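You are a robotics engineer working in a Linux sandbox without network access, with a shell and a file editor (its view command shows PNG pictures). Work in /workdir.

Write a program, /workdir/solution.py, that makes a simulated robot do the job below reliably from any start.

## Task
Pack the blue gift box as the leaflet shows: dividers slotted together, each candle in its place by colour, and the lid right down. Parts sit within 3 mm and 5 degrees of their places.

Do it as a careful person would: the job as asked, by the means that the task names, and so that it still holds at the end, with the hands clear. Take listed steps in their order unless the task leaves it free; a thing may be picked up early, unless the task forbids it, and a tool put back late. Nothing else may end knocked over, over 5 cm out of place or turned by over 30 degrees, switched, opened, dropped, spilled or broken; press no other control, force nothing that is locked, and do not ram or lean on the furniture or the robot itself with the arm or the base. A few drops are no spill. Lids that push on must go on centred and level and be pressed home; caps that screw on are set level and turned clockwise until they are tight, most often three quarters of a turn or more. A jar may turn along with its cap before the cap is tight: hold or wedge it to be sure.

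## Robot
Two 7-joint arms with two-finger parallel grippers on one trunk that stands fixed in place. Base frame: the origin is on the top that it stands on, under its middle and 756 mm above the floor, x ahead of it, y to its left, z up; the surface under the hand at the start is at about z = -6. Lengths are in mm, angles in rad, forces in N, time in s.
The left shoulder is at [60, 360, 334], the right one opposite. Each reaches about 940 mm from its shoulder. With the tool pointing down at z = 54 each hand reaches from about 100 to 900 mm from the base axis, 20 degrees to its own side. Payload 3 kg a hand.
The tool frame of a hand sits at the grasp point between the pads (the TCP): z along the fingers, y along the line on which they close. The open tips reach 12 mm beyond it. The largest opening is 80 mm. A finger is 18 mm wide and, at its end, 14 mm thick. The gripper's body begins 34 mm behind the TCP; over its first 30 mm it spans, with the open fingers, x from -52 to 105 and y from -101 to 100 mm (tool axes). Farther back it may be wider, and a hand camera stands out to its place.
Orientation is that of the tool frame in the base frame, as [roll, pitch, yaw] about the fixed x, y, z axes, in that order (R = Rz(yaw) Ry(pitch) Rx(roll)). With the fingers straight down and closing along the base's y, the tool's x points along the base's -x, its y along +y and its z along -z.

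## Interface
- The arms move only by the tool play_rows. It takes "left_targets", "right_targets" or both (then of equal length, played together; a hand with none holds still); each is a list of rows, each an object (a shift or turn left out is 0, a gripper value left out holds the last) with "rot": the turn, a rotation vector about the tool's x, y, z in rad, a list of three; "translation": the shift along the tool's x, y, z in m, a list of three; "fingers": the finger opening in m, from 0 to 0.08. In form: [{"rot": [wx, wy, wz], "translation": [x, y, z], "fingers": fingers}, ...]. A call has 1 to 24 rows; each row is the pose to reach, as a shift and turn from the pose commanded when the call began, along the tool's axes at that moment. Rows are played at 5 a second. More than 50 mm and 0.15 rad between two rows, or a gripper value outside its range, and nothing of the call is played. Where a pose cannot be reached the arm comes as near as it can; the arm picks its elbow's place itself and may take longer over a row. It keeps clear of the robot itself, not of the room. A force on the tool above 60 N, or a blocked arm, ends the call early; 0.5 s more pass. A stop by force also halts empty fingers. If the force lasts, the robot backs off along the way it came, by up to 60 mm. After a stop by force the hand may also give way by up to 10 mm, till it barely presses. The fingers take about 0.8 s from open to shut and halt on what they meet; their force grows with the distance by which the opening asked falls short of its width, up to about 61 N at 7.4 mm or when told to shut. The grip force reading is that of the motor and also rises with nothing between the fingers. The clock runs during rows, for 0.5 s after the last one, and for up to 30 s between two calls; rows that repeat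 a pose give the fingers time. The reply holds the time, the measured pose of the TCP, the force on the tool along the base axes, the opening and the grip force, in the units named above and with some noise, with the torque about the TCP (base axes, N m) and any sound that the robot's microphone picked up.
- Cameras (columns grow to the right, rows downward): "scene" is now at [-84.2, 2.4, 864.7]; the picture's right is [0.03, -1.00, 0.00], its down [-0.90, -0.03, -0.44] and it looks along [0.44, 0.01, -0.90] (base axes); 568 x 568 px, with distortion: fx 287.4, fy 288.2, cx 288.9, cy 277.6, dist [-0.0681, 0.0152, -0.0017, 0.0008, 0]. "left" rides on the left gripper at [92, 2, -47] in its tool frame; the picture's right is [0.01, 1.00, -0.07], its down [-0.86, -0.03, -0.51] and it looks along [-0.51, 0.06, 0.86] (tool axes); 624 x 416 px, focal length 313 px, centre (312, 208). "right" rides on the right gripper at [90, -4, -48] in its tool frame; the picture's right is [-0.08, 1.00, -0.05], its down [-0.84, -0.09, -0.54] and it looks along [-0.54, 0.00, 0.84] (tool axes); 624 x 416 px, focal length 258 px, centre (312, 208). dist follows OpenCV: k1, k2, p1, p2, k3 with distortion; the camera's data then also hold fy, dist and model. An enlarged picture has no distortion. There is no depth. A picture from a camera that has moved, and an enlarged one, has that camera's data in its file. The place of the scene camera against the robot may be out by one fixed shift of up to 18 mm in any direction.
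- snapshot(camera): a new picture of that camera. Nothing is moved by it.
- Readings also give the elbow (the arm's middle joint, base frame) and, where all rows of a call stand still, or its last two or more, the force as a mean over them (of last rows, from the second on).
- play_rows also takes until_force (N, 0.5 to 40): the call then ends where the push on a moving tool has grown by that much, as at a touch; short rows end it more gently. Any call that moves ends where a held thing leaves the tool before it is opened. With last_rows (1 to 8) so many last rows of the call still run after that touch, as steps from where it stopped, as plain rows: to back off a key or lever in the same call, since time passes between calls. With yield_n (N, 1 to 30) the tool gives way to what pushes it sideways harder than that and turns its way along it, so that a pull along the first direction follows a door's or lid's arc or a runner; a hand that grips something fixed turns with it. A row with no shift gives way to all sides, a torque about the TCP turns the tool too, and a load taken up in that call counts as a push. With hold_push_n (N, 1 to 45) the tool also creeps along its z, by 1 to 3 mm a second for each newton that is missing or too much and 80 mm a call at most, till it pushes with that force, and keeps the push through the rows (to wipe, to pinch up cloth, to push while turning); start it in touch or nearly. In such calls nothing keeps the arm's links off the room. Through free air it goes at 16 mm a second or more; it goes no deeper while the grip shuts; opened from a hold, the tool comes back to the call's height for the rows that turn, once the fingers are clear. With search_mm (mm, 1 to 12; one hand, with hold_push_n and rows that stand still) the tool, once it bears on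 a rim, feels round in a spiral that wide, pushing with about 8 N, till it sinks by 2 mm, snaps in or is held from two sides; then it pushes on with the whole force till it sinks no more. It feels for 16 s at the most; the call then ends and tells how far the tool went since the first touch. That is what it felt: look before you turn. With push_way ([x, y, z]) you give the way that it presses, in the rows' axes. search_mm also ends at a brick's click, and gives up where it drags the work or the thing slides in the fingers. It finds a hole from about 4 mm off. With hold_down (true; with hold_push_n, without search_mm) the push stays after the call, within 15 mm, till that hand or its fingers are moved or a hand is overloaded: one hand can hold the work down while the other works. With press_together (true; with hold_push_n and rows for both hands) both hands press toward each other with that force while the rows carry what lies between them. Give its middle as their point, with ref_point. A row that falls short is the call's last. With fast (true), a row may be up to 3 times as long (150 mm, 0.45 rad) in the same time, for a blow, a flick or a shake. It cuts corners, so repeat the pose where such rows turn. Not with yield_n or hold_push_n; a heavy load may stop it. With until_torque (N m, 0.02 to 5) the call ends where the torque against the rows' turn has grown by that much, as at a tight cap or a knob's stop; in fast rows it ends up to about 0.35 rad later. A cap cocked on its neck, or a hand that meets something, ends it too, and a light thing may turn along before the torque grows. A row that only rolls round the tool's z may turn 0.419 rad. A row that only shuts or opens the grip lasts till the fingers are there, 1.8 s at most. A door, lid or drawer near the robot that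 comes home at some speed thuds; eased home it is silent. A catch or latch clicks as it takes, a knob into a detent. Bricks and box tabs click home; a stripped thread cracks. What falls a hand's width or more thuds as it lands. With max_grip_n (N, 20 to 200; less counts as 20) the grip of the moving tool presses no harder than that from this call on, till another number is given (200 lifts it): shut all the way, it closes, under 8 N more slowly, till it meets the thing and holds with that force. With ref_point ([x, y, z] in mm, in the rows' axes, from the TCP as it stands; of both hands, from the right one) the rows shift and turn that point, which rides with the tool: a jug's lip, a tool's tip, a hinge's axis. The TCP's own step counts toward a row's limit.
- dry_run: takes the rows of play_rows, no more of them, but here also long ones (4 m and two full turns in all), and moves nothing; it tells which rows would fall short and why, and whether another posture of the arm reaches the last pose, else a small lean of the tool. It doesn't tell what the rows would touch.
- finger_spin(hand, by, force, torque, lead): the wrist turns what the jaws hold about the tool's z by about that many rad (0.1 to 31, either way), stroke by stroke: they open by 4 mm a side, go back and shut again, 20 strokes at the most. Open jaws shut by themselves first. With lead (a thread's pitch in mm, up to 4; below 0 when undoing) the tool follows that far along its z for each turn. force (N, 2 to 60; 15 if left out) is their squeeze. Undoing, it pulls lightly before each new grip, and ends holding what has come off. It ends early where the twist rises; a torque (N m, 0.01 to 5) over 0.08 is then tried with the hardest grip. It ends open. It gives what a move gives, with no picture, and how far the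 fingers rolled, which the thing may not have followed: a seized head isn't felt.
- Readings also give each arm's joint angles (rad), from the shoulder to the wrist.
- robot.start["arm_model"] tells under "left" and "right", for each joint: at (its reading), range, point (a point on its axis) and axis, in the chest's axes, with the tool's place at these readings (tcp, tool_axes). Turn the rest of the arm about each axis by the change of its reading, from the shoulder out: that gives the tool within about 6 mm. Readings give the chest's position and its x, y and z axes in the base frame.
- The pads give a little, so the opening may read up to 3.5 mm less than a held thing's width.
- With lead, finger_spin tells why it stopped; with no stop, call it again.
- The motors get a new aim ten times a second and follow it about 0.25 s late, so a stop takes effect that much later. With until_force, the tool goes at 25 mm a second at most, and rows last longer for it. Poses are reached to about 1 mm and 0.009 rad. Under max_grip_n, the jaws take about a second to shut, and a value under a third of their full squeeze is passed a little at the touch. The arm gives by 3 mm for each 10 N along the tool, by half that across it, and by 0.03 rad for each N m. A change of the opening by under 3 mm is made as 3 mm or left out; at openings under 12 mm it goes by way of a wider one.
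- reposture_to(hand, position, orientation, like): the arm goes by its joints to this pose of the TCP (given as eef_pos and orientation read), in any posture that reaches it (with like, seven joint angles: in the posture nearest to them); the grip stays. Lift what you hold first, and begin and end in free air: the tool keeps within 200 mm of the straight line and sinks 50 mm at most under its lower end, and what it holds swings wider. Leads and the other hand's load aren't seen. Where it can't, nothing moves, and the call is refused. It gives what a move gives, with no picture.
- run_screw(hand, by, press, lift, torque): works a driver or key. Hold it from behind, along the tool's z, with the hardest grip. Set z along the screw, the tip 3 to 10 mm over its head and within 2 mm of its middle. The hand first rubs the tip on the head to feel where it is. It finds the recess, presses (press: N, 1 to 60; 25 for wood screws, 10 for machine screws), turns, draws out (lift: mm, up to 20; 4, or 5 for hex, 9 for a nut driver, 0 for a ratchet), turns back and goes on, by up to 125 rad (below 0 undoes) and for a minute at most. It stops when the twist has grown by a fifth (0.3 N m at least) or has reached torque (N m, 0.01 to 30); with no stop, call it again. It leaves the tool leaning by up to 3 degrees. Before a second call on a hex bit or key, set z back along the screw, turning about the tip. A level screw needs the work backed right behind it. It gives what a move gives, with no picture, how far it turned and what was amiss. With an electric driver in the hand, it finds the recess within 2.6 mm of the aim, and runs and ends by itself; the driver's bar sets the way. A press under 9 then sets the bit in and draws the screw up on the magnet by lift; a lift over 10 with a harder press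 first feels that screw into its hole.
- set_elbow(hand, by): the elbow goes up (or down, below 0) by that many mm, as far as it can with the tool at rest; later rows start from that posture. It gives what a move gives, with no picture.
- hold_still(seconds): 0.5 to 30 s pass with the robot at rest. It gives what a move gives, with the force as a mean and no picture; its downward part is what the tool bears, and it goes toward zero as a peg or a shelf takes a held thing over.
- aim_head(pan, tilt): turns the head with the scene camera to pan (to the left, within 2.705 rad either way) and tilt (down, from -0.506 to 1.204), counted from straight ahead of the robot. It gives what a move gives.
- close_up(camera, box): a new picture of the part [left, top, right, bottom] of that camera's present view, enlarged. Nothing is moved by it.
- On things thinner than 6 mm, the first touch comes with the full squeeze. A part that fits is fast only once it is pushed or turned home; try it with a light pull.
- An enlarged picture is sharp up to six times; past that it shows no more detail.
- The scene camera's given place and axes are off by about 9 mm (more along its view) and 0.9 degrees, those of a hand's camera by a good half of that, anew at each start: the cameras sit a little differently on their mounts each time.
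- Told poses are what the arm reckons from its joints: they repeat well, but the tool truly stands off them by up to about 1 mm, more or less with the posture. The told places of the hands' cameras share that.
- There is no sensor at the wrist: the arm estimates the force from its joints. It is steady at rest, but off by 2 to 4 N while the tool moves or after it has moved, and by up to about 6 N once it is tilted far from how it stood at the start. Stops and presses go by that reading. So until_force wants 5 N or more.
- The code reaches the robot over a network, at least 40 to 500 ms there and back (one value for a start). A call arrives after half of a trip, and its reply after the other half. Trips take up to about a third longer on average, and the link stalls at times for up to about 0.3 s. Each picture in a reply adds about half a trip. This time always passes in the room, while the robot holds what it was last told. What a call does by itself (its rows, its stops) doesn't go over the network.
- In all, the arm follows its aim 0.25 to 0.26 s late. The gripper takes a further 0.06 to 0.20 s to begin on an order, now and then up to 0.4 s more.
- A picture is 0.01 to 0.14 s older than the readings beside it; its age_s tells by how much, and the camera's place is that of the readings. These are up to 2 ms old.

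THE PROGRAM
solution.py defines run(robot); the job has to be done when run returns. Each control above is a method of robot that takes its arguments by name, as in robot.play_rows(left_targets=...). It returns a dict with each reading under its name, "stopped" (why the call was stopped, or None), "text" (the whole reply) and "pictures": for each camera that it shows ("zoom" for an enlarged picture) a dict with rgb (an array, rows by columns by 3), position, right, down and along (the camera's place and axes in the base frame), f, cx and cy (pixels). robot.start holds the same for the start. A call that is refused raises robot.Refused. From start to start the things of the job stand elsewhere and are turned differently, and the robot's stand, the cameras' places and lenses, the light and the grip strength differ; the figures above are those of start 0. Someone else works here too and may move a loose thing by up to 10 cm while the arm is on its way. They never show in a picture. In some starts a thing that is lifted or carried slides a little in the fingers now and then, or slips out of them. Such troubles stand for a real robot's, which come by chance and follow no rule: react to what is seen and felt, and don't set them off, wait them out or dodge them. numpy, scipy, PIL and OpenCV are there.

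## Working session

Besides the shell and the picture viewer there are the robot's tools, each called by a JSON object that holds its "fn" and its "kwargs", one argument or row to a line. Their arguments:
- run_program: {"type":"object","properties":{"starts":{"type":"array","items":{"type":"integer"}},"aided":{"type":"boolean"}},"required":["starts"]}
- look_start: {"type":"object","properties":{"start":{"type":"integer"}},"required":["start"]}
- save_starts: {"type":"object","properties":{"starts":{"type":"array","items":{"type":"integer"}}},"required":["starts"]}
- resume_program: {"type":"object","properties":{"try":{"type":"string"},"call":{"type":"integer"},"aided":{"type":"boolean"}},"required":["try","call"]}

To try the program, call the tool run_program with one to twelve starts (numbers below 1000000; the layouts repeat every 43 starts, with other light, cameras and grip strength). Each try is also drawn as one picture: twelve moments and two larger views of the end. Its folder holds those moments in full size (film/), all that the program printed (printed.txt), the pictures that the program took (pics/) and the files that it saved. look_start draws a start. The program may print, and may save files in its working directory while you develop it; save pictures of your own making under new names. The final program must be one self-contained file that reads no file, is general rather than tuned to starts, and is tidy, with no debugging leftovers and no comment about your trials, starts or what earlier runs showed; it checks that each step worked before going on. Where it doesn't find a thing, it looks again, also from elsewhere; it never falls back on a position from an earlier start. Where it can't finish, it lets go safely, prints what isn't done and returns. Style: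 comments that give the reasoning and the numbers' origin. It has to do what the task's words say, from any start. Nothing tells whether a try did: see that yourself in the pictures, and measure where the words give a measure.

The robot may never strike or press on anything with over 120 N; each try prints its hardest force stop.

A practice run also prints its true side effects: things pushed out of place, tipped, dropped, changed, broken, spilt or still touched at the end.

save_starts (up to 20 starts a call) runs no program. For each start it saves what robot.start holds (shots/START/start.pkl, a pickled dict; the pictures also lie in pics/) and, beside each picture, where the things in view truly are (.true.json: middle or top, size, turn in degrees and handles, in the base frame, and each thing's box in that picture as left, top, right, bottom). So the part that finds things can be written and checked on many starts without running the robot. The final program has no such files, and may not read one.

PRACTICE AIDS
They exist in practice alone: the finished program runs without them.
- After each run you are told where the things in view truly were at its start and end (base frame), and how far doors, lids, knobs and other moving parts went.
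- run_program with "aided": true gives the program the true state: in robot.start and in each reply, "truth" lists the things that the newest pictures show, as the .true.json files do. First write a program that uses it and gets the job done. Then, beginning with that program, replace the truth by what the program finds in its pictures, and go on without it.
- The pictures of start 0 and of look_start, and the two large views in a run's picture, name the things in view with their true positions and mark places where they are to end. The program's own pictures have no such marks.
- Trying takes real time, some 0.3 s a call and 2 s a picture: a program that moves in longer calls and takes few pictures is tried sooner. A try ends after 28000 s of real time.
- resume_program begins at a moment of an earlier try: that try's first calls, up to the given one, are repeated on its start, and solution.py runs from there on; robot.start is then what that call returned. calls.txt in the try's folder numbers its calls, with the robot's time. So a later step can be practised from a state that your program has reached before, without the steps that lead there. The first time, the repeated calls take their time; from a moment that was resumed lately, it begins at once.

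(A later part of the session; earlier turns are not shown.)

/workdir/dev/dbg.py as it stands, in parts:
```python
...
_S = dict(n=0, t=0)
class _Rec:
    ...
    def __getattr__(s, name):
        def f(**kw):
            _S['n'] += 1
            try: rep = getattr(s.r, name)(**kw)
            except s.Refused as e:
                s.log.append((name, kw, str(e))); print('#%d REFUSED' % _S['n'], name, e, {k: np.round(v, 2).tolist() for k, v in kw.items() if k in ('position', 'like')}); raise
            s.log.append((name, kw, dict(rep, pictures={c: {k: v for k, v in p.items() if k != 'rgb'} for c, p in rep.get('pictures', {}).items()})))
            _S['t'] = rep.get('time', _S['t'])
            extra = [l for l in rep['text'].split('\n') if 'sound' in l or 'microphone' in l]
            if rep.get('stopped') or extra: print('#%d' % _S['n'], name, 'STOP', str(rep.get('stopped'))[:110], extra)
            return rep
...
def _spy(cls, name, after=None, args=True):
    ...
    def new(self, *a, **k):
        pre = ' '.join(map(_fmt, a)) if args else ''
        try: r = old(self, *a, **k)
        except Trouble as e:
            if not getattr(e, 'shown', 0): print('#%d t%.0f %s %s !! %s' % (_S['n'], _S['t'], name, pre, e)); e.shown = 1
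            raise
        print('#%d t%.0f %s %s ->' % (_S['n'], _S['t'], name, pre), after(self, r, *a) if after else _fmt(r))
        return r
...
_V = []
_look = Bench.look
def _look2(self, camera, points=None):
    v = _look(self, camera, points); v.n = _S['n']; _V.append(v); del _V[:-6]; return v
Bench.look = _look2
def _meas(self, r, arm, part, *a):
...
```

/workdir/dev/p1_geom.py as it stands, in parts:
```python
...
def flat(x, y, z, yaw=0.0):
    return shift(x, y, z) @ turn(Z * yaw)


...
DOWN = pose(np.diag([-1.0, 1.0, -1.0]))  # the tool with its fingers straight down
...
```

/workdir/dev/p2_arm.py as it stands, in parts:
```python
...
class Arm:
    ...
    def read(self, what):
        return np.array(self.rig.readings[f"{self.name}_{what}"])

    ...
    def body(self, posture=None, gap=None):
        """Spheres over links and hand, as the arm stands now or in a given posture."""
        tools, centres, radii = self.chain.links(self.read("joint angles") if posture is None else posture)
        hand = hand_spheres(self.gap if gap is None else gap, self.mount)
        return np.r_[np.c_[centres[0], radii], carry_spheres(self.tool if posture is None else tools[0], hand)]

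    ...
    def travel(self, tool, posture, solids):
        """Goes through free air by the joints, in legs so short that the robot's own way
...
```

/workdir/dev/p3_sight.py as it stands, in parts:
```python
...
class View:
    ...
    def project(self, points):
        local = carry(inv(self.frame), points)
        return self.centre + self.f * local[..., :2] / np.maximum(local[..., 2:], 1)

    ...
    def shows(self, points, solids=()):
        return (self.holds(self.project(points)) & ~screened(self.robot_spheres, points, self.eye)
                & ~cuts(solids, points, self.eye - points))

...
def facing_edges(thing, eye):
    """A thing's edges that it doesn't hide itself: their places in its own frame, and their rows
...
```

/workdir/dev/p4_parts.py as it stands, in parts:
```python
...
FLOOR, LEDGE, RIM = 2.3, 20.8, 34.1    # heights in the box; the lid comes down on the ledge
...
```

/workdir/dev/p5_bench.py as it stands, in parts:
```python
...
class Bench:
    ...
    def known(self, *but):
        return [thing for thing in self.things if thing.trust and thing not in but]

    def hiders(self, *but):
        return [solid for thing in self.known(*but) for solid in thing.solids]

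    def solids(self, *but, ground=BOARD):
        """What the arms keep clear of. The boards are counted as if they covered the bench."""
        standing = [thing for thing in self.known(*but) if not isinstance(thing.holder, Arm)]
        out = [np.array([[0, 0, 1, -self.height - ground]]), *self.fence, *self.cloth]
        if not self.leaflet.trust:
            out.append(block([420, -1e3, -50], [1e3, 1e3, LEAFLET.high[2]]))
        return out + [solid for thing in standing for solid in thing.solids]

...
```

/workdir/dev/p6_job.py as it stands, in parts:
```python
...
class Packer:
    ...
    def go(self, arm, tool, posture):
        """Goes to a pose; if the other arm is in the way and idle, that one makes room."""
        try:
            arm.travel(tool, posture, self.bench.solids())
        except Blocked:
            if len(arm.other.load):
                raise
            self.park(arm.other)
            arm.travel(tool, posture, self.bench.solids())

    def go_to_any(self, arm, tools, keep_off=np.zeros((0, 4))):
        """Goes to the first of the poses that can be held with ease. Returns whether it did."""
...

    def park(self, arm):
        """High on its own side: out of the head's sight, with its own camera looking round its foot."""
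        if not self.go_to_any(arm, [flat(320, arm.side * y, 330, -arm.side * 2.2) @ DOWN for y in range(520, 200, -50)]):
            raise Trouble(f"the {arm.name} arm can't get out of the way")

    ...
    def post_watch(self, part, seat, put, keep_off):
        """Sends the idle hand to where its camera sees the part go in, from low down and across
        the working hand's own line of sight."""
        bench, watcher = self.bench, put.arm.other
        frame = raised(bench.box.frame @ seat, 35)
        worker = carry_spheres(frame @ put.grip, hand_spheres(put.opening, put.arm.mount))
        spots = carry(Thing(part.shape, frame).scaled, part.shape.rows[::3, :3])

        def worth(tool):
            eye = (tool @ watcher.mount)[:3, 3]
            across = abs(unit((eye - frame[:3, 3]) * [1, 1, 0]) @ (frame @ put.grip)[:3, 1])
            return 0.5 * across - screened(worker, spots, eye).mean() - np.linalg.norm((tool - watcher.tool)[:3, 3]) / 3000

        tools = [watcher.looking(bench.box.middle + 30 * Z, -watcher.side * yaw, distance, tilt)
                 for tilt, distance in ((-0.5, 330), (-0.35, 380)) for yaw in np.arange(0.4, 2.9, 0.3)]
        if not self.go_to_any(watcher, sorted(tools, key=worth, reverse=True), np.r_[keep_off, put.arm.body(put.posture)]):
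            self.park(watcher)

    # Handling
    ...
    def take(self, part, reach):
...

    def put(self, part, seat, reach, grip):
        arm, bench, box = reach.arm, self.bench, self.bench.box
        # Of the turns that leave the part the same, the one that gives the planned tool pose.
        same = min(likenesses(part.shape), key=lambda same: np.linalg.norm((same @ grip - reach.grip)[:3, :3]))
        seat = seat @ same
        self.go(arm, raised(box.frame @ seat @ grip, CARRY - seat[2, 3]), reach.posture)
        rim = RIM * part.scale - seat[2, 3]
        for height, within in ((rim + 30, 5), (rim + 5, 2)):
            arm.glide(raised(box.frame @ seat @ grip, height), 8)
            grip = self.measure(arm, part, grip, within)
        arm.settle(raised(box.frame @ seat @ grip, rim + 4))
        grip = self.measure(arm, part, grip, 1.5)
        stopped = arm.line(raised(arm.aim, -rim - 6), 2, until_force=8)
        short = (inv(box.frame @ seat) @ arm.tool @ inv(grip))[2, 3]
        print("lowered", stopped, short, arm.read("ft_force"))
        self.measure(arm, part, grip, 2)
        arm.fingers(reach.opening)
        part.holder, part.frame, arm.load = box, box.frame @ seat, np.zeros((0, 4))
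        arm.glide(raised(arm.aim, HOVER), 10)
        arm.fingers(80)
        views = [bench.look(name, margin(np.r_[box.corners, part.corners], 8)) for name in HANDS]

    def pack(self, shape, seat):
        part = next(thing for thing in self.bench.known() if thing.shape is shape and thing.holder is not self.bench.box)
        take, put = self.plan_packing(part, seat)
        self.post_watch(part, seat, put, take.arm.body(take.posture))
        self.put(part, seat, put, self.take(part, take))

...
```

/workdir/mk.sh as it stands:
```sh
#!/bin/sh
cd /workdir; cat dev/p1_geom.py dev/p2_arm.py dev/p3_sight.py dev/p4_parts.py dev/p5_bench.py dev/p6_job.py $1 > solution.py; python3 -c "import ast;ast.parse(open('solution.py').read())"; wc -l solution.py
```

```bash
cd /workdir && cat runs/014_start3/printed.txt | cut -c1-220 | sed -n 5,60p; ls runs/014_start3; ls runs/014_start3/pics | grep png | tr '\n' ' '
```

```text
#45 t66 read_leaflet scene -> (yellow,cream,purple,purple,cream,yellow)
#45 t66 plan_packing long divider@[283. 321.  24.] [0.  0.  2.3 0.  0.  0. ] -> (R(right 1.2 o18),R(right 0.9 o13))
#51 t82 sight right long divider@[283. 321.  24.] True -> 3.97
#53 t83 sight right long divider@[285. 322.  21.] False -> 0.30
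#58 t92 take long divider@[283. 321.  24.] R(right 1.2 o18) -> [   0.    -0.2   27.6    0.  -179.9   -0.1]
#62 t96 measure  -> long divider box [414.4  15.7  -8.4   0.    0.   85.8] grip [-0.4 -0.3 27.7  0.1 -0.1 -0. ] sup (0.80,0.80,0.83,0.94) gap 1.7
#65 t98 measure  -> long divider box [414.1  16.   -8.7   0.    0.   85.8] grip [-1.1 -0.2 27.9  0.1 -0.3 -0. ] sup (0.89,0.90,0.80,0.91) gap 1.7
#75 t106 measure  -> long divider box [414.   15.6  -8.5   0.    0.   85.8] grip [-0.5 -0.2 27.5  0.2 -0.3 -0. ] sup (0.86,0.91,0.81,0.96) gap 1.7
lowered None 0.5822521016153139 [0.5 0.6 5.1]
#78 t110 measure  -> long divider box [413.7  15.7  -8.6   0.    0.   85.9] grip [-0.5 -0.5 27.2  0.4 -0.4  0. ] sup (0.74,0.80,0.88,0.93) gap 1.7
#83 t116 put long divider@[285. 322.  20.] [0.  0.  2.3 0.  0.  0. ] R(right 0.9 o13) [   0.    -0.2   27.6    0.  -179.9   -0.1] -> None
#83 t116 pack long divider [0.  0.  2.3 0.  0.  0. ] -> None
#83 t116 plan_packing short divider@[329. 321.  20.] [-23.5   0.    2.3   0.    0.   90. ] -> (R(right 0.7 o18),R(right 1.2 o13))
#87 t122 sight right short divider@[329. 321.  20.] True -> 0.18
#89 t124 sight right short divider@[329. 321.  20.] False -> 0.46
#94 t134 take short divider@[329. 321.  20.] R(right 0.7 o18) -> [ -15.    -0.1   28.1    0.1 -179.8   -0.1]
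#99 t139 measure  -> short divider box [414.   15.9  -8.5   0.    0.   85.9] grip [-15.8  -0.1  27.3   0.    0.    0. ] sup (0.95,0.92,0.82,0.81) gap 1.7
#102 t141 measure  -> short divider box [414.1  15.5  -8.1   0.    0.   85.9] grip [-15.6   0.4  27.7  -0.1  -0.1  -0. ] sup (0.92,0.93,0.83,0.69) gap 1.7
#106 t144 measure  -> short divider box [414.1  15.6  -8.    0.    0.   85.9] grip [-15.6   0.2  27.9  -0.2  -0.   -0. ] sup (0.91,0.94,0.77,0.69) gap 1.7
#107 play_rows STOP stopped in row 19 (right hand): the force on the tool changed by as much as was asked; the commanded pose now  []
lowered stopped in row 19 (right hand): the force on the tool changed by as much as was asked; the commanded pose now lies on the row's line, as far along as the tool got -0.30401734861784036 [ 0.9 -0.6  2.1]
#109 t149 measure  -> short divider box [414.5  15.4  -8.4   0.    0.   86. ] grip [-15.5   0.5  28.2  -0.1   0.2   0. ] sup (0.77,0.82,0.42,None) gap 1.7
#114 t154 put short divider@[329. 321.  20.] [-23.5   0.    2.3   0.    0.   90. ] R(right 1.2 o13) [ -15.    -0.1   28.1    0.1 -179.8   -0.1] -> None
#114 t154 pack short divider [-23.5   0.    2.3   0.    0.   90. ] -> None
#114 t154 plan_packing short divider@[372. 321.  20.] [23.5  0.   2.3  0.   0.  90. ] -> (R(left 2.8 o18),R(left 1.1 o13))
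#118 t161 sight left short divider@[372. 321.  20.] True -> 1.44
#120 t163 sight left short divider@[372. 321.  19.] False -> 0.49
#125 t172 take short divider@[372. 321.  20.] R(left 2.8 o18) -> [-14.8   0.   27.7 179.9  -0.2  -0.4]
#129 t176 measure  -> short divider box [413.4  15.9  -9.7   0.    0.   86.1] grip [15.9 -0.  27.3  0.   0.6  0. ] sup (0.90,0.89,0.93,0.95) gap 1.7
#132 t178 measure  -> short divider box [413.4  15.8 -10.1   0.    0.   86.1] grip [15.6 -0.5 28.1 -0.1  0.   0. ] sup (0.91,0.93,0.83,0.86) gap 1.7
#136 t180 measure  -> short divider box [413.5  15.7  -9.8   0.    0.   86.1] grip [15.1 -0.5 26.2 -0.1 -0.  -0. ] sup (0.90,0.68,0.84,0.91) gap 1.7
#137 play_rows STOP stopped in row 19 (left hand): the force on the tool changed by as much as was asked; the commanded pose now l []
lowered stopped in row 19 (left hand): the force on the tool changed by as much as was asked; the commanded pose now lies on the row's line, as far along as the tool got 1.1619077893545011 [ 0.5 -0.6  1.8]
#139 t185 measure  -> short divider box [413.6  16.   -9.7   0.    0.   86.1] grip [16.1 -0.8 26.1 -0.2  0.6  0. ] sup (0.93,0.95,0.46,0.77) gap 1.7
#144 t190 put short divider@[372. 320.  18.] [23.5  0.   2.3  0.   0.  90. ] R(left 1.1 o13) [-14.8   0.   27.7 179.9  -0.2  -0.4] -> None
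#144 t190 pack short divider [23.5  0.   2.3  0.   0.  90. ] -> None
#144 t190 plan_packing yellow candle@[ 212. -148.   18.] [-47.1  23.5   2.3   0.    0.    0. ] -> (R(left 0.3 o55),R(left 1.4 o45))
#150 t201 sight left yellow candle@[ 212. -148.   18.] True -> 6.15
#152 t202 sight left yellow candle@[ 212. -148.   12.] False -> 1.14
#157 t212 take yellow candle@[ 212. -148.   18.] R(left 0.3 o55) -> [   0.4   -0.4   47.  -166.1   69.     0.1]
#163 t218 measure  -> yellow candle box [413.3  15.9  -9.9   0.    0.   86.1] grip [-0.7 -0.1 47.  -0.   0.3 -0. ] sup (0.77,0.91,0.87,0.71) gap 38.9
#166 t220 measure  -> yellow candle box [413.4  15.9  -9.9   0.    0.   86.2] grip [-1.5  0.  47.3 -0.1  0.1  0. ] sup (0.86,0.86,0.82,0.80) gap 38.9
#176 t228 measure  -> yellow candle box [413.3  16.   -9.9   0.    0.   86.1] grip [-1.4 -0.1 47.  -0.1  0.   0. ] sup (0.87,0.89,0.90,0.87) gap 38.9
lowered None -0.7773465638177086 [0.2 0.5 4.2]
#179 t233 measure  -> yellow candle box [413.4  15.8  -9.7   0.    0.   86.1] grip [-0.2 -0.3 47.  -0.1  1.3  0. ] sup (0.81,0.84,0.68,None) gap 38.9
#184 t238 put yellow candle@[ 213. -148.   13.] [-47.1  23.5   2.3   0.    0.    0. ] R(left 1.4 o45) [   0.4   -0.4   47.  -166.1   69.     0.1] -> None
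#184 t238 pack yellow candle [-47.1  23.5   2.3   0.    0.    0. ] -> None
#184 t238 plan_packing cream candle@[349. 445.  24.] [ 0.  23.5  2.3  0.   0.   0. ] -> (R(left 1.8 o55),R(left 2.0 o45))
#190 t254 sight left cream candle@[349. 445.  24.] True -> 0.41
#192 t255 sight left cream candle@[348. 445.  25.] False -> 0.65
#197 t264 take cream candle@[349. 445.  24.] R(left 1.8 o55) -> [  0.    0.   46.6 170.4  45.4 -17. ]
#201 t268 measure  -> cream candle box [413.3  15.6  -9.4   0.    0.   86. ] grip [ 7.2  0.1 46.4 -0.1 10.4 -0. ] sup (0.75,0.84,0.78,0.56) gap 38.6
#204 t270 measure  -> cream candle box [413.3  15.8  -9.5   0.    0.   86. ] grip [ 7.4  0.1 47.1 -0.1 11.4 -0. ] sup (0.78,0.84,0.78,0.56) gap 38.6
#214 t278 measure  -> cream candle box [413.2  15.5  -9.3   0.    0.   86. ] grip [ 7.   0.1 46.8 -0.2 11.3 -0. ] sup (0.78,0.83,0.76,0.54) gap 38.6
lowered None -0.9654349934628144 [ 0.7 -1.   2.9]
#217 t282 measure  -> cream candle box [413.3  15.5  -9.5   0.    0.   86. ] grip [ 7.8  0.2 46.7 -0.2 12.  -0. ] sup (0.73,0.87,0.69,None) gap 38.6
calls.txt
film
film.png
pics
printed.txt
rec.pkl
solution.py
000_left.png 000_right.png 000_scene.png 009_zoom.png 010_zoom.png 011_zoom.png 012_zoom.png 015_zoom.png 017_zoom.png 020_zoom.png 022_zoom.png 025_zoom.png 027_zoom.png 028_zoom.png 032_zoom.png 035_zoom.png 037_zoom.png 040_zoom.png 042_zoom.png 045_zoom.png 046_zoom.png 050_zoom.png 052_zoom.png 053_zoom.png 054_zoom.png 055_zoom.png 063_zoom.png 065_zoom.png 075_zoom.png 076_zoom.png 079_zoom.png 080_zoom.png 090_zoom.png 091_zoom.png 094_zoom.png 095_zoom.png 100_zoom.png 101_zoom.png 105_zoom.png 108_zoom.png 119_zoom.png 120_zoom.png 122_zoom.png 123_zoom.png 126_zoom.png 127_zoom.png 130_zoom.png 131_zoom.png 135_zoom.png 136_zoom.png 141_zoom.png 143_zoom.png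 152_zoom.png 153_zoom.png 156_zoom.png 157_zoom.png 160_zoom.png 161_zoom.png 163_zoom.png 164_zoom.png 169_zoom.png 170_zoom.png 177_zoom.png 179_zoom.png 190_zoom.png 191_zoom.png 193_zoom.png 194_zoom.png 204_zoom.png 205_zoom.png 207_zoom.png 208_zoom.png 213_zoom.png 214_zoom.png 221_zoom.png 223_zoom.png 232_zoom.png 233_zoom.png 235_zoom.png 236_zoom.png 245_zoom.png 246_zoom.png 249_zoom.png 250_zoom.png 254_zoom.png 255_zoom.png 261_zoom.png 263_zoom.png 272_zoom.png 273_zoom.png 275_zoom.png 276_zoom.png 285_zoom.png 286_zoom.png 289_zoom.png 290_zoom.png 294_zoom.png 295_zoom.png 299_zoom.png 301_zoom.png 310_zoom.png 311_zoom.png 313_zoom.png 314_zoom.png 324_zoom.png 325_zoom.png 327_zoom.png 328_zoom.png 332_zoom.png 333_zoom.png 339_zoom.png 341_zoom.png 349_zoom.png 350_zoom.png 353_zoom.png 354_zoom.png 363_zoom.png 364_zoom.png 366_zoom.png 367_zoom.png 371_zoom.png 372_zoom.png 
```

```bash
cd /workdir && cat mont.py && cd runs/014_start3/pics && python3 /workdir/mont.py /workdir/m.png 2 1 090_zoom.png 091_zoom.png 100_zoom.png 101_zoom.png 126_zoom.png 127_zoom.png 135_zoom.png 136_zoom.png
```

```text
import sys,numpy as np
from PIL import Image,ImageDraw
out=sys.argv[1]; n=int(sys.argv[2]); sc=float(sys.argv[3]); fs=sys.argv[4:]
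ims=[]
for f in fs:
    im=Image.open(f).convert('RGB'); im=im.resize((int(im.width*sc),int(im.height*sc)),Image.LANCZOS)
    ImageDraw.Draw(im).text((2,2),f.replace('runs/','').replace('pics/',''),fill=(255,0,0)); ims.append(im)
w=max(i.width for i in ims); h=max(i.height for i in ims)
M=Image.new('RGB',(w*n,h*((len(ims)+n-1)//n)))
for i,im in enumerate(ims): M.paste(im,(i%n*w,i//n*h))
M.save(out)
```

View /workdir/m.png

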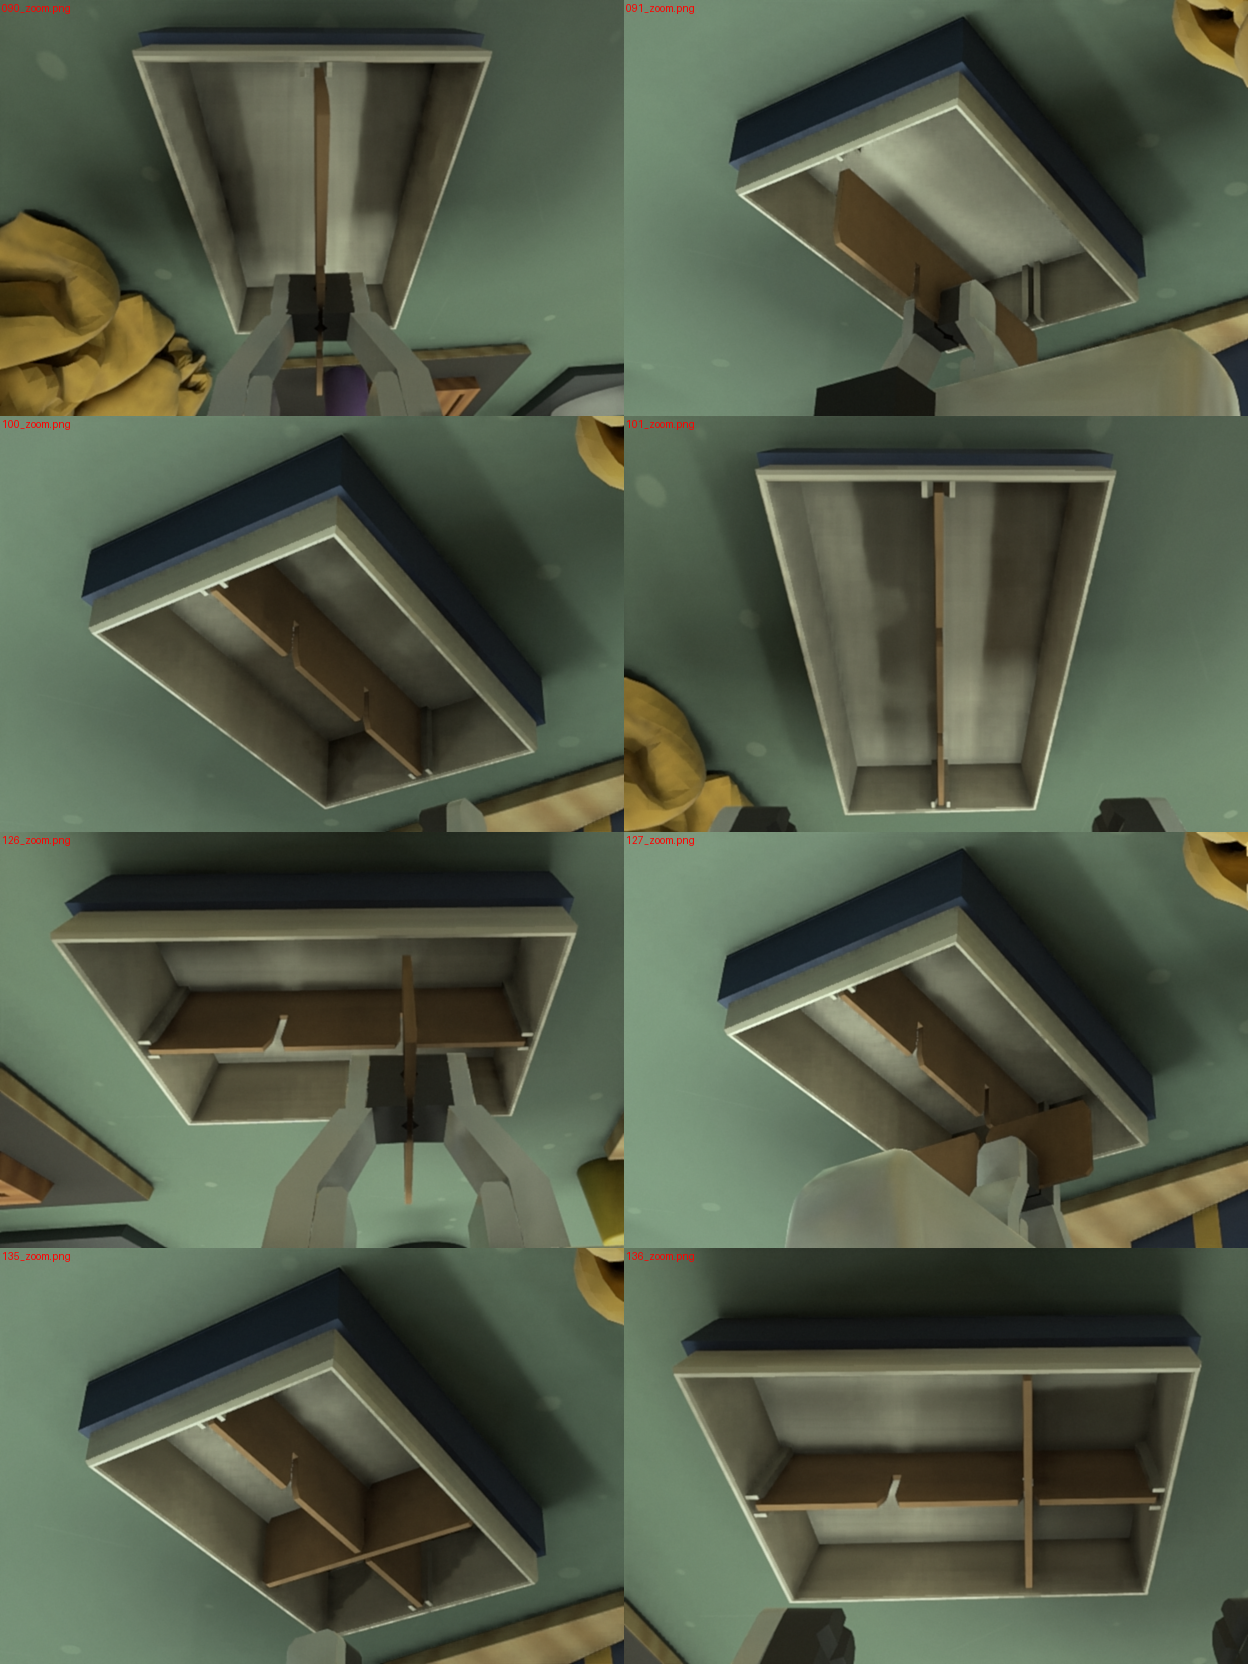

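```bash
cd /workdir && python3 - <<'EOF'
p='dev/p6_job.py'; s=open(p).read()
s=s.replace('''            self.park(arm.other)
            arm.travel(tool, posture, self.bench.solids())''','''            self.park(arm.other, arm.body(posture))
            arm.travel(tool, posture, self.bench.solids())''')
s=s.replace('''    def park(self, arm):
        """High on its own side: out of the head's sight, with its own camera looking round its foot."""
        if not self.go_to_any(arm, [flat(320, arm.side * y, 330, -arm.side * 2.2) @ DOWN for y in range(520, 200, -50)]):''','''    def park(self, arm, keep_off=np.zeros((0, 4))):
        """High on its own side: out of the head's sight, with its own camera looking round its foot."""
        places = itertools.product((330, 480, 620), (320, 450), range(520, 200, -50))
        if not self.go_to_any(arm, [flat(x, arm.side * y, z, -arm.side * 2.2) @ DOWN for z, x, y in places], keep_off):''')
s=s.replace('''        if not self.go_to_any(watcher, sorted(tools, key=worth, reverse=True), np.r_[keep_off, put.arm.body(put.posture)]):
            self.park(watcher)
''','''        return self.go_to_any(watcher, sorted(tools, key=worth, reverse=True), np.r_[keep_off, put.arm.body(put.posture)])
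''')
s=s.replace('''    def put(self, part, seat, reach, grip):''','''    def put(self, part, seat, reach, grip, posted):''')
s=s.replace('''        rim = RIM * part.scale - seat[2, 3]
''','''        if not posted:
            self.post_watch(part, seat, reach, arm.body())
        rim = RIM * part.scale - seat[2, 3]
''')
s=s.replace('''        self.post_watch(part, seat, put, take.arm.body(take.posture))
        self.put(part, seat, put, self.take(part, take))''','''        posted = self.post_watch(part, seat, put, take.arm.body(take.posture))
        self.put(part, seat, put, self.take(part, take), posted)''')
s=s.replace('print("lowered", stopped, short','print("lowered", bool(stopped), round(short, 1)')
open(p,'w').write(s)
p='dev/dbg.py'; s=open(p).read()
s=s.replace("""            if rep.get('stopped') or extra: print""","""            if 'zoom' in rep.get('pictures', {}): _S['rgb'] = np.asarray(rep['pictures']['zoom']['rgb'])
            if (rep.get('stopped') and 'as much as was asked' not in rep['stopped']) or extra: print""")
s=s.replace("""        pre = ' '.join(map(_fmt, a)) if args else ''
        try: r = old(self, *a, **k)
        except Trouble as e:
""","""        pre = ' '.join(map(_fmt, a)) if args else ''
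        try:
            try: r = old(self, *a, **k)
            finally: _flush(getattr(self, 'bench', self))
        except Trouble as e:
""")
s=s.replace("""    v = _look(self, camera, points); v.n = _S['n']; _V.append(v); del _V[:-6]; return v
""","""    v = _look(self, camera, points); v.n = _S['n']; v.rgb = _S['rgb']; v.camera = camera; _V.append(v); _W.append(v); del _V[:-6]; return v
_W = []
def _flush(bench):
    import os
    os.makedirs('o', exist_ok=True)
    while _W:
        v = _W.pop(); im = np.ascontiguousarray(v.rgb[..., ::-1])
        cv2.imwrite('r%03d.jpg' % v.n, im, [1, 92])
        for t in bench.known():
            rows = facing_edges(t, v.eye)[1]
            for p in v.project(rows[v.shows(rows[:, :3], bench.hiders(t)), :3]):
                cv2.circle(im, tuple(int(x) for x in np.round(p * 8)), 5, (0, 0, 255), -1, cv2.LINE_AA, 3)
        cv2.imwrite('o%03d.jpg' % v.n, im, [1, 92])
""").replace("    import os\n    os.makedirs('o', exist_ok=True)\n","")
open(p,'w').write(s)
EOF
./mk.sh dev/dbg.py
```

```text
1525 solution.py
```

{"fn": "run_program", "kwargs": {
  "starts": [3,0,1,2]
}}

```text
start 3: the program ran to its end; ended at 436 s after 338 calls; force stops 0; side effects: none; picture: runs/015_start3/film.png
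truly, at the start (base frame, mm): gift box middle [414.0, 16.0, 8.0], turned -94.0 degrees; long divider middle [285.0, 322.0, 20.0], turned 90.0 degrees; short divider middle [329.0, 322.0, 20.0], turned 90.0 degrees; short divider middle [373.0, 322.0, 20.0], turned 90.0 degrees; purple votive middle [402.0, 215.0, 30.0], turned -38.0 degrees; cream votive middle [349.0, 445.0, 30.0], turned 84.0 degrees; yellow votive middle [274.0, -362.0, 30.0], turned -151.0 degrees; yellow votive middle [213.0, -148.0, 19.0], turned 110.0 degrees; cream votive middle [213.0, -227.0, 19.0], turned -63.0 degrees; purple votive middle [434.0, 423.0, 30.0], turned 147.0 degrees; gift box lid middle [454.0, -239.0, 33.0], turned -74.0 degrees; gift box leaflet middle [657.0, -286.0, 123.0], turned -86.0 degrees; yellow t-shirt middle [630.0, 114.0, 37.0], its own corners (two of the hem, then the upper outer ends) [[530.0, 149.0, -8.0], [562.0, 133.0, -8.0], [536.0, 68.0, 21.0], [537.0, 82.0, -5.0]], the middle of its top edge [690.0, 97.0, 69.0], 12% lying open; lid board middle [390.0, -261.0, -4.0], turned -89.0 degrees; divider board middle [368.0, 322.0, 2.0], turned -90.0 degrees
truly, at the end (base frame, mm): gift box middle [414.0, 16.0, 8.0], turned -94.0 degrees; long divider middle [414.0, 16.0, 9.0], turned 86.0 degrees; short divider middle [413.0, -7.0, 9.0], turned 176.0 degrees; short divider middle [416.0, 39.0, 9.0], turned -4.0 degrees; purple votive middle [394.0, 65.0, 22.0], turned -27.0 degrees; cream votive middle [391.0, 18.0, 22.0], turned 95.0 degrees; yellow votive middle [274.0, -362.0, 30.0], turned -151.0 degrees; yellow votive middle [388.0, -29.0, 22.0], turned 151.0 degrees; cream votive middle [438.0, 15.0, 22.0], turned -37.0 degrees; purple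 votive middle [435.0, -33.0, 22.0], turned 128.0 degrees; gift box lid middle [454.0, -239.0, 33.0], turned -74.0 degrees; yellow t-shirt middle [630.0, 114.0, 37.0], its own corners (two of the hem, then the upper outer ends) [[530.0, 149.0, -8.0], [562.0, 133.0, -8.0], [536.0, 68.0, 21.0], [537.0, 82.0, -5.0]], the middle of its top edge [690.0, 97.0, 69.0], 12% lying open; lid board middle [390.0, -261.0, -4.0], turned -89.0 degrees; divider board middle [368.0, 322.0, 2.0], turned -90.0 degrees; gift box leaflet middle [657.0, -286.0, 123.0], turned -86.0 degrees
ndle@[460. 373.  22.] R(left 0.8 o55) -> [  -0.1    0.1   46.9 -156.   -89.8    0. ]
#280 t366 measure  -> purple candle box [414.2  15.9  -8.2   0.    0.   85.9] grip [-0.2 -0.2 47.1  0.1  0.9 -0. ] sup (0.89,0.88,0.71,0.82) gap 38.9
#283 t368 measure  -> purple candle box [413.8  15.8  -8.3   0.    0.   85.9] grip [-1.2 -0.4 47.6  0.1  0.6 -0. ] sup (0.85,0.85,0.72,0.74) gap 38.9
#293 t376 measure  -> purple candle box [414.   15.7  -8.2   0.    0.   85.9] grip [-1.  -0.3 47.4  0.1  0.8 -0. ] sup (0.84,0.85,0.68,0.64) gap 38.9
lowered False -0.6 [-0.1 -0.6  2.9]
#296 t381 measure  -> purple candle box [414.1  15.9  -8.2   0.    0.   85.9] grip [-0.3 -0.4 47.3  0.1  1.  -0. ] sup (0.81,0.84,0.54,0.61) gap 38.9
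#301 t386 put purple candle@[461. 377.  26.] [-47.1 -23.5   2.3   0.    0.    0. ] R(left 1.4 o45) [  -0.1    0.1   46.9 -156.   -89.8    0. ] True -> None
#301 t386 pack purple candle [-47.1 -23.5   2.3   0.    0.    0. ] -> None
#301 t386 plan_packing cream candle@[ 211. -225.   19.] [  0.  -23.5   2.3   0.    0.    0. ] -> (R(left 0.3 o55),R(left 1.4 o45))
#306 t400 sight left cream candle@[ 211. -225.   19.] True -> 4.86
#308 t401 sight left cream candle@[ 213. -226.   15.] False -> 0.72
#313 t411 take cream candle@[ 211. -225.   19.] R(left 0.3 o55) -> [  0.2  -0.2  47.2 178.4  23.5   0.2]
#317 t416 measure  -> cream candle box [414.1  16.2  -7.7   0.    0.   85.9] grip [ 0.2 -0.1 46.9 -0.   1.2 -0. ] sup (0.84,0.91,0.70,0.79) gap 38.6
#320 t418 measure  -> cream candle box [414.1  16.3  -7.8   0.    0.   85.8] grip [-0.3 -0.2 47.3  0.   0.8  0. ] sup (0.84,0.96,0.84,0.79) gap 38.6
#330 t426 measure  -> cream candle box [414.   16.2  -7.9   0.    0.   85.8] grip [-0.6 -0.1 47.   0.   0.7 -0. ] sup (0.85,0.96,0.71,0.82) gap 38.6
lowered False -1.3 [ 1.2 -1.9  2.7]
#333 t431 measure  -> cream candle box [414.3  16.   -8.1   0.    0.   85.8] grip [-0.2 -0.1 46.7  0.1  0.6 -0. ] sup (0.81,0.92,0.59,0.91) gap 38.6
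#338 t436 put cream candle@[ 212. -226.   15.] [  0.  -23.5   2.3   0.    0.    0. ] R(left 1.4 o45) [  0.2  -0.2  47.2 178.4  23.5   0.2] True -> None
#338 t436 pack cream candle [  0.  -23.5   2.3   0.    0.    0. ] -> None
#338 t436 plan_packing yellow candle@[ 276. -365.   19.] [ 47.1 -23.5   2.3   0.    0.    0. ] -> (R(left 0.6 o55),R(left 1.4 o45))
#338 t436 take yellow candle@[ 276. -365.   19.] R(left 0.6 o55) !! the right arm can't get out of the way
TROUBLE the right arm can't get out of the way
END calls 338 sim 436 s cpu 76 s

start 0: the program ran to its end; ended at 478 s after 335 calls; force stops 0; side effects: none; picture: runs/015_start0/film.png
truly, at the start (base frame, mm): gift box middle [330.0, 46.0, 11.0], turned -172.0 degrees; long divider middle [262.0, 252.0, 22.0], turned 96.0 degrees; short divider middle [305.0, 257.0, 22.0], turned 96.0 degrees; short divider middle [348.0, 261.0, 22.0], turned 96.0 degrees; purple votive middle [330.0, -409.0, 33.0], turned 140.0 degrees; cream votive middle [376.0, 387.0, 32.0], turned -93.0 degrees; yellow votive middle [431.0, 419.0, 21.0], turned -80.0 degrees; yellow votive middle [235.0, -329.0, 21.0], turned -56.0 degrees; cream votive middle [256.0, -405.0, 21.0], turned 78.0 degrees; purple votive middle [317.0, 370.0, 32.0], turned -25.0 degrees; gift box lid middle [462.0, -236.0, 36.0], turned -101.0 degrees; gift box leaflet middle [663.0, -294.0, 126.0], turned -84.0 degrees; yellow t-shirt middle [626.0, 97.0, 39.0], its own corners (two of the hem, then the upper outer ends) [[525.0, 130.0, -5.0], [558.0, 115.0, -5.0], [533.0, 49.0, 24.0], [533.0, 62.0, -3.0]], the middle of its top edge [686.0, 80.0, 72.0], 12% lying open; lid board middle [398.0, -295.0, -1.0], turned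 -82.0 degrees; divider board middle [343.0, 261.0, 5.0], turned -84.0 degrees
truly, at the end (base frame, mm): gift box middle [333.0, 48.0, 11.0], turned -171.0 degrees; long divider middle [333.0, 48.0, 12.0], turned -171.0 degrees; short divider middle [310.0, 45.0, 12.0], turned 99.0 degrees; short divider middle [355.0, 52.0, 12.0], turned 98.0 degrees; purple votive middle [291.0, 18.0, 24.0], turned 133.0 degrees; cream votive middle [329.0, 72.0, 24.0], turned -129.0 degrees; yellow votive middle [283.0, 64.0, 24.0], turned -143.0 degrees; yellow votive middle [235.0, -329.0, 21.0], turned -56.0 degrees; cream votive middle [336.0, 26.0, 24.0], turned -3.0 degrees; purple votive middle [376.0, 78.0, 24.0], turned -46.0 degrees; gift box lid middle [462.0, -236.0, 36.0], turned -101.0 degrees; divider board middle [343.0, 261.0, 5.0], turned -84.0 degrees; yellow t-shirt middle [626.0, 97.0, 39.0], its own corners (two of the hem, then the upper outer ends) [[525.0, 130.0, -5.0], [558.0, 115.0, -5.0], [533.0, 49.0, 24.0], [533.0, 62.0, -3.0]], the middle of its top edge [686.0, 80.0, 72.0], 12% lying open; lid board middle [398.0, -295.0, -1.0], turned -82.0 degrees; gift box leaflet middle [663.0, -294.0, 126.0], turned -84.0 degrees
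@[ 335. -413.   19.] R(right 2.8 o55) -> [   0.5   -0.    46.  -169.9   45.6   17.2]
#284 t409 measure  -> purple candle box [331.7  47.7  -6.    0.    0.    8.7] grip [ 8.3  0.1 45.4 -0.1 11.5 -0. ] sup (0.83,0.90,0.38,0.45) gap 38.0
#287 t411 measure  -> purple candle box [331.6  47.8  -6.1   0.    0.    8.8] grip [ 8.3  0.2 45.9 -0.2 11.5 -0. ] sup (0.83,0.90,0.37,0.48) gap 38.0
#291 t414 measure  -> purple candle box [331.4  47.9  -6.3   0.    0.    8.8] grip [ 8.2  0.1 46.7 -0.1 11.6 -0. ] sup (0.84,0.90,0.40,0.00) gap 38.0
lowered True 3.6 [-1.5  1.1  0.2]
#294 t419 measure  -> purple candle box [331.6  48.   -6.5   0.    0.    8.8] grip [ 8.5  0.  45.4 -0.1 11.7 -0. ] sup (0.85,0.89,0.21,None) gap 38.0
#299 t424 put purple candle@[ 329. -409.   28.] [-46.3 -23.2   2.3   0.    0.    0. ] R(right 2.7 o45) [   0.5   -0.    46.  -169.9   45.6   17.2] True -> None
#299 t424 pack purple candle [-46.3 -23.2   2.3   0.    0.    0. ] -> None
#299 t424 plan_packing cream candle@[ 255. -403.   20.] [  0.  -23.2   2.3   0.    0.    0. ] -> (R(left 1.3 o55),R(left 2.4 o45))
#305 t441 sight left cream candle@[ 255. -403.   20.] True -> 2.60
#307 t443 sight left cream candle@[ 257. -403.   19.] False -> 0.82
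#312 t453 take cream candle@[ 255. -403.   20.] R(left 1.3 o55) -> [  0.1  -0.2  46.5 161.3  67.3 -16.4]
#316 t458 measure  -> cream candle box [332.9  48.   -5.4   0.    0.    8.6] grip [ 8.8  0.2 46.1 -0.2 11.3 -0. ] sup (0.92,0.88,0.60,0.76) gap 38.0
#319 t460 measure  -> cream candle box [333.   48.   -5.3   0.    0.    8.6] grip [ 7.8  0.  45.6 -0.   9.9 -0. ] sup (0.89,0.83,0.82,0.75) gap 38.0
#327 t467 measure  -> cream candle box [333.1  48.   -5.    0.    0.    8.6] grip [ 7.8 -0.2 45.3  0.1 10.2  0. ] sup (0.87,0.84,0.82,0.82) gap 38.0
lowered True 0.8 [ 0.7 -0.5  1. ]
#330 t472 measure  -> cream candle box [332.8  47.9  -5.4   0.    0.    8.6] grip [ 9.2  0.1 45.4  0.1 11.3 -0. ] sup (0.84,0.78,None,None) gap 38.0
#335 t478 put cream candle@[ 257. -403.   18.] [  0.  -23.2   2.3   0.    0.    0. ] R(left 2.4 o45) [  0.1  -0.2  46.5 161.3  67.3 -16.4] True -> None
#335 t478 pack cream candle [  0.  -23.2   2.3   0.    0.    0. ] -> None
#335 t478 plan_packing yellow candle@[ 235. -328.   21.] [ 46.3 -23.2   2.3   0.    0.    0. ] -> (R(left 0.4 o55),R(left 1.7 o45))
#335 t478 take yellow candle@[ 235. -328.   21.] R(left 0.4 o55) !! the right arm can't get out of the way
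TROUBLE the right arm can't get out of the way
END calls 335 sim 478 s cpu 86 s

start 1: the program ran to its end; ended at 500 s after 345 calls; force stops 0; side effects: none; picture: runs/015_start1/film.png
truly, at the start (base frame, mm): gift box middle [394.0, 32.0, 15.0], turned -58.0 degrees; long divider middle [273.0, 316.0, 27.0], turned 94.0 degrees; short divider middle [318.0, 319.0, 27.0], turned 94.0 degrees; short divider middle [363.0, 322.0, 27.0], turned 94.0 degrees; purple votive middle [195.0, -197.0, 26.0], turned -137.0 degrees; cream votive middle [485.0, 259.0, 37.0], turned -37.0 degrees; yellow votive middle [285.0, -371.0, 37.0], turned -137.0 degrees; yellow votive middle [249.0, -317.0, 37.0], turned -3.0 degrees; cream votive middle [443.0, 234.0, 37.0], turned -136.0 degrees; purple votive middle [367.0, 194.0, 37.0], turned -94.0 degrees; gift box lid middle [450.0, -268.0, 40.0], turned 114.0 degrees; gift box leaflet middle [646.0, -338.0, 129.0], turned -88.0 degrees; yellow t-shirt middle [634.0, 63.0, 42.0], its own corners (two of the hem, then the upper outer ends) [[535.0, 102.0, -2.0], [567.0, 85.0, -2.0], [539.0, 20.0, 27.0], [540.0, 34.0, 1.0]], the middle of its top edge [694.0, 44.0, 75.0], 12% lying open; lid board middle [380.0, -287.0, 2.0], turned -88.0 degrees; divider board middle [358.0, 321.0, 8.0], turned -86.0 degrees
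truly, at the end (base frame, mm): gift box middle [396.0, 33.0, 15.0], turned -58.0 degrees; long divider middle [395.0, 33.0, 16.0], turned 122.0 degrees; short divider middle [383.0, 54.0, 16.0], turned -148.0 degrees; short divider middle [408.0, 13.0, 16.0], turned 32.0 degrees; purple votive middle [350.0, 60.0, 29.0], turned -90.0 degrees; cream votive middle [375.0, 21.0, 29.0], turned -95.0 degrees; yellow votive middle [338.0, -384.0, 37.0], turned -136.0 degrees; yellow votive middle [391.0, 87.0, 29.0], turned 43.0 degrees; cream votive middle [416.0, 46.0, 29.0], turned 166.0 degrees; purple votive middle [443.0, 4.0, 29.0], turned -122.0 degrees; gift box lid middle [450.0, -268.0, 40.0], turned 114.0 degrees; lid board middle [380.0, -287.0, 2.0], turned -88.0 degrees; gift box leaflet middle [646.0, -338.0, 129.0], turned -88.0 degrees; yellow t-shirt middle [634.0, 63.0, 42.0], its own corners (two of the hem, then the upper outer ends) [[535.0, 102.0, -2.0], [567.0, 85.0, -2.0], [539.0, 20.0, 27.0], [540.0, 34.0, 1.0]], the middle of its top edge [694.0, 44.0, 75.0], 12% lying open
95.9  33.   -1.6   0.    0.  -58.3] grip [-0.8  0.4 47.3 -0.3 -0.4  0. ] sup (0.87,0.93,0.83,0.75) gap 40.0
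#289 t419 measure  -> purple candle box [396.1  33.   -1.6   0.    0.  -58.2] grip [-0.6  0.4 47.6 -0.4 -0.4  0. ] sup (0.92,0.92,0.74,0.80) gap 40.0
#299 t429 measure  -> purple candle box [395.8  33.   -1.7   0.    0.  -58.2] grip [-1.   0.4 47.8 -0.3 -0.4  0. ] sup (0.90,0.92,0.69,0.78) gap 40.0
lowered False -0.3 [1.  1.2 1. ]
#302 t434 measure  -> purple candle box [396.4  32.3  -1.5   0.    0.  -58.1] grip [-2.4  0.4 48.3 -0.3 -2.9  0. ] sup (None,0.94,None,0.67) gap 40.0
#307 t440 put purple candle@[ 195. -198.   22.] [-48.2 -24.1   2.4   0.    0.    0. ] R(left 1.6 o46) [   0.3   -0.2   48.  -166.2   68.5    0.1] True -> None
#307 t440 pack purple candle [-48.2 -24.1   2.4   0.    0.    0. ] -> None
#307 t440 plan_packing cream candle@[485. 259.  33.] [  0.  -24.1   2.4   0.    0.    0. ] -> (R(left 0.5 o56),R(left 1.4 o46))
#311 t450 sight left cream candle@[485. 259.  33.] True -> 1.14
#313 t451 sight left cream candle@[486. 259.  33.] False -> 0.50
#318 t462 take cream candle@[485. 259.  33.] R(left 0.5 o56) -> [   0.5    0.3   48.6 -166.2  -68.8   -0.3]
#322 t465 measure  -> cream candle box [396.2  32.9  -1.3   0.    0.  -58.3] grip [-1.5 -0.3 48.1  0.1 -0.8 -0. ] sup (0.84,0.92,0.74,0.70) gap 39.2
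#325 t468 measure  -> cream candle box [396.1  32.9  -1.5   0.    0.  -58.2] grip [-1.5 -0.1 47.9  0.1 -0.8  0. ] sup (0.85,0.92,0.81,0.68) gap 39.2
#329 t471 measure  -> cream candle box [396.1  32.7  -1.5   0.    0.  -58.3] grip [-1.6  0.  47.8  0.2 -1.1  0. ] sup (0.85,0.93,0.78,0.73) gap 39.2
lowered True 0.2 [-0.1  1.9 -0.9]
#332 t477 measure  -> cream candle box [396.   32.7  -1.9   0.    0.  -58.2] grip [-2.1  0.1 48.9  0.2 -2.1 -0. ] sup (0.84,0.91,0.81,0.89) gap 39.6
#337 t483 put cream candle@[486. 260.  33.] [  0.  -24.1   2.4   0.    0.    0. ] R(left 1.4 o46) [   0.5    0.3   48.6 -166.2  -68.8   -0.3] True -> None
#337 t483 pack cream candle [  0.  -24.1   2.4   0.    0.    0. ] -> None
#337 t483 plan_packing yellow candle@[ 289. -375.   25.] [ 48.2 -24.1   2.4   0.    0.    0. ] -> (R(left 0.9 o56),R(left 1.3 o46))
#343 t498 sight left yellow candle@[ 289. -375.   25.] True -> 8.96
#345 t500 sight left yellow candle@[ 284. -371.   31.] False -> inf
#345 t500 take yellow candle@[ 289. -375.   25.] R(left 0.9 o56) !! the yellow candle isn't where it was
TROUBLE the yellow candle isn't where it was
END calls 345 sim 500 s cpu 73 s

start 2: the program ran to its end; ended at 542 s after 412 calls; force stops 0; side effects: none; picture: runs/015_start2/film.png
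truly, at the start (base frame, mm): gift box middle [381.0, 7.0, 16.0], turned 49.0 degrees; long divider middle [237.0, 282.0, 27.0], turned 110.0 degrees; short divider middle [278.0, 297.0, 27.0], turned 110.0 degrees; short divider middle [319.0, 311.0, 27.0], turned 110.0 degrees; cream votive middle [372.0, 346.0, 37.0], turned 91.0 degrees; purple votive middle [387.0, 226.0, 37.0], turned 48.0 degrees; yellow votive middle [306.0, -162.0, 36.0], turned 139.0 degrees; yellow votive middle [176.0, -241.0, 26.0], turned -102.0 degrees; purple votive middle [270.0, -214.0, 36.0], turned -49.0 degrees; cream votive middle [401.0, 424.0, 37.0], turned 79.0 degrees; gift box lid middle [407.0, -222.0, 40.0], turned -98.0 degrees; yellow t-shirt middle [600.0, 95.0, 44.0], its own corners (two of the hem, then the upper outer ends) [[500.0, 129.0, 0.0], [532.0, 113.0, 0.0], [507.0, 47.0, 29.0], [507.0, 61.0, 2.0]], the middle of its top edge [660.0, 78.0, 77.0], 12% lying open; gift box leaflet middle [637.0, -317.0, 131.0], turned -85.0 degrees; divider board middle [315.0, 309.0, 9.0], turned -70.0 degrees; lid board middle [381.0, -278.0, 3.0], turned -84.0 degrees
truly, at the end (base frame, mm): gift box middle [381.0, 7.0, 16.0], turned 49.0 degrees; yellow votive middle [176.0, -241.0, 26.0], turned -102.0 degrees; gift box lid middle [382.0, 7.0, 51.0], turned 49.0 degrees; divider board middle [314.0, 309.0, 9.0], turned -70.0 degrees; yellow t-shirt middle [600.0, 95.0, 44.0], its own corners (two of the hem, then the upper outer ends) [[500.0, 129.0, 0.0], [532.0, 113.0, 0.0], [507.0, 47.0, 29.0], [507.0, 61.0, 2.0]], the middle of its top edge [660.0, 78.0, 77.0], 12% lying open; lid board middle [381.0, -278.0, 3.0], turned -84.0 degrees; gift box leaflet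 middle [637.0, -317.0, 131.0], turned -85.0 degrees
t450 pack purple candle [  0.  -23.2   2.3   0.    0.    0. ] -> None
#337 t450 plan_packing yellow candle@[ 176. -239.   25.] [ 46.5 -23.2   2.3   0.    0.    0. ] -> (R(left 0.3 o55),R(left 2.2 o45))
#341 t458 sight left yellow candle@[ 176. -239.   25.] True -> 4.07
#343 t459 sight left yellow candle@[ 176. -241.   21.] False -> 0.87
#348 t467 take yellow candle@[ 176. -239.   25.] R(left 0.3 o55) -> [   0.1    1.1  114.3 -180.     0.2   -0.2]
#355 t476 measure  -> yellow candle box [381.2   7.3  -0.7   0.    0.   48.8] grip [  1.1   1.1 115.5  -0.    0.7   0. ] sup (0.94,0.93,0.00,0.00) gap 0.0
#358 t478 measure  -> yellow candle box [381.1   7.5  -0.9   0.    0.   48.8] grip [  0.3   1.  116.   -0.    0.    0. ] sup (0.92,0.96,0.00,0.00) gap 0.0
#368 t486 measure  -> yellow candle box [381.3   7.2  -0.9   0.    0.   48.8] grip [  1.7   0.3 115.8   0.2   0.6  -0. ] sup (0.94,0.96,0.00,0.00) gap 0.0
lowered False -2.2 [ 0.  -1.5  3.8]
#371 t492 measure  -> yellow candle box [381.2   7.1  -1.1   0.    0.   48.8] grip [  3.1  -0.3 117.2   0.4   1.   -0. ] sup (0.95,0.93,0.00,0.00) gap 0.0
#376 t497 put yellow candle@[ 176. -241.   22.] [ 46.5 -23.2   2.3   0.    0.    0. ] R(left 2.2 o45) [   0.1    1.1  114.3 -180.     0.2   -0.2] True -> None
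#376 t497 pack yellow candle [ 46.5 -23.2   2.3   0.    0.    0. ] -> None
#376 t497 plan_packing lid@[ 409. -223.   26.] [ 0.   0.  20.7  0.   0.   0. ] -> (R(right 1.3 o34),R(right 0.7 o24))
#380 t506 sight right lid@[ 409. -223.   26.] True -> 6.33
#382 t508 sight right lid@[ 406. -221.   31.] False -> 0.33
#387 t517 take lid@[ 409. -223.   26.] R(right 1.3 o34) -> [  0.2   0.   57.1   0.1 179.8   0.1]
#391 t522 measure  -> lid box [380.6   7.8  -0.6   0.    0.   48.9] grip [ 0.4 -0.3 56.9  0.1  0.1  0. ] sup (0.66,0.70,0.81,0.66) gap 16.9
#394 t524 measure  -> lid box [380.7   7.3  -0.7   0.    0.   49. ] grip [ 0.3 -0.1 56.9  0.1  0.2  0. ] sup (None,0.72,0.85,0.65) gap 16.9
#404 t533 measure  -> lid box [380.8   7.4  -1.    0.    0.   49. ] grip [ 0.4 -0.4 56.7  0.2  0.2 -0. ] sup (None,0.68,0.87,0.68) gap 16.9
lowered False 0.5 [-0.8 -0.8  4.9]
#407 t536 measure  -> lid box [381.    7.2  -1.    0.    0.   48.9] grip [ 0.2  0.1 57.   0.2  0.1 -0. ] sup (None,None,0.75,0.63) gap 16.9
#412 t542 put lid@[ 406. -221.   31.] [ 0.   0.  20.7  0.   0.   0. ] R(right 0.7 o24) [  0.2   0.   57.1   0.1 179.8   0.1] True -> None
#412 t542 pack lid [ 0.   0.  20.7  0.   0.   0. ] -> None
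END calls 412 sim 542 s cpu 87 s
```

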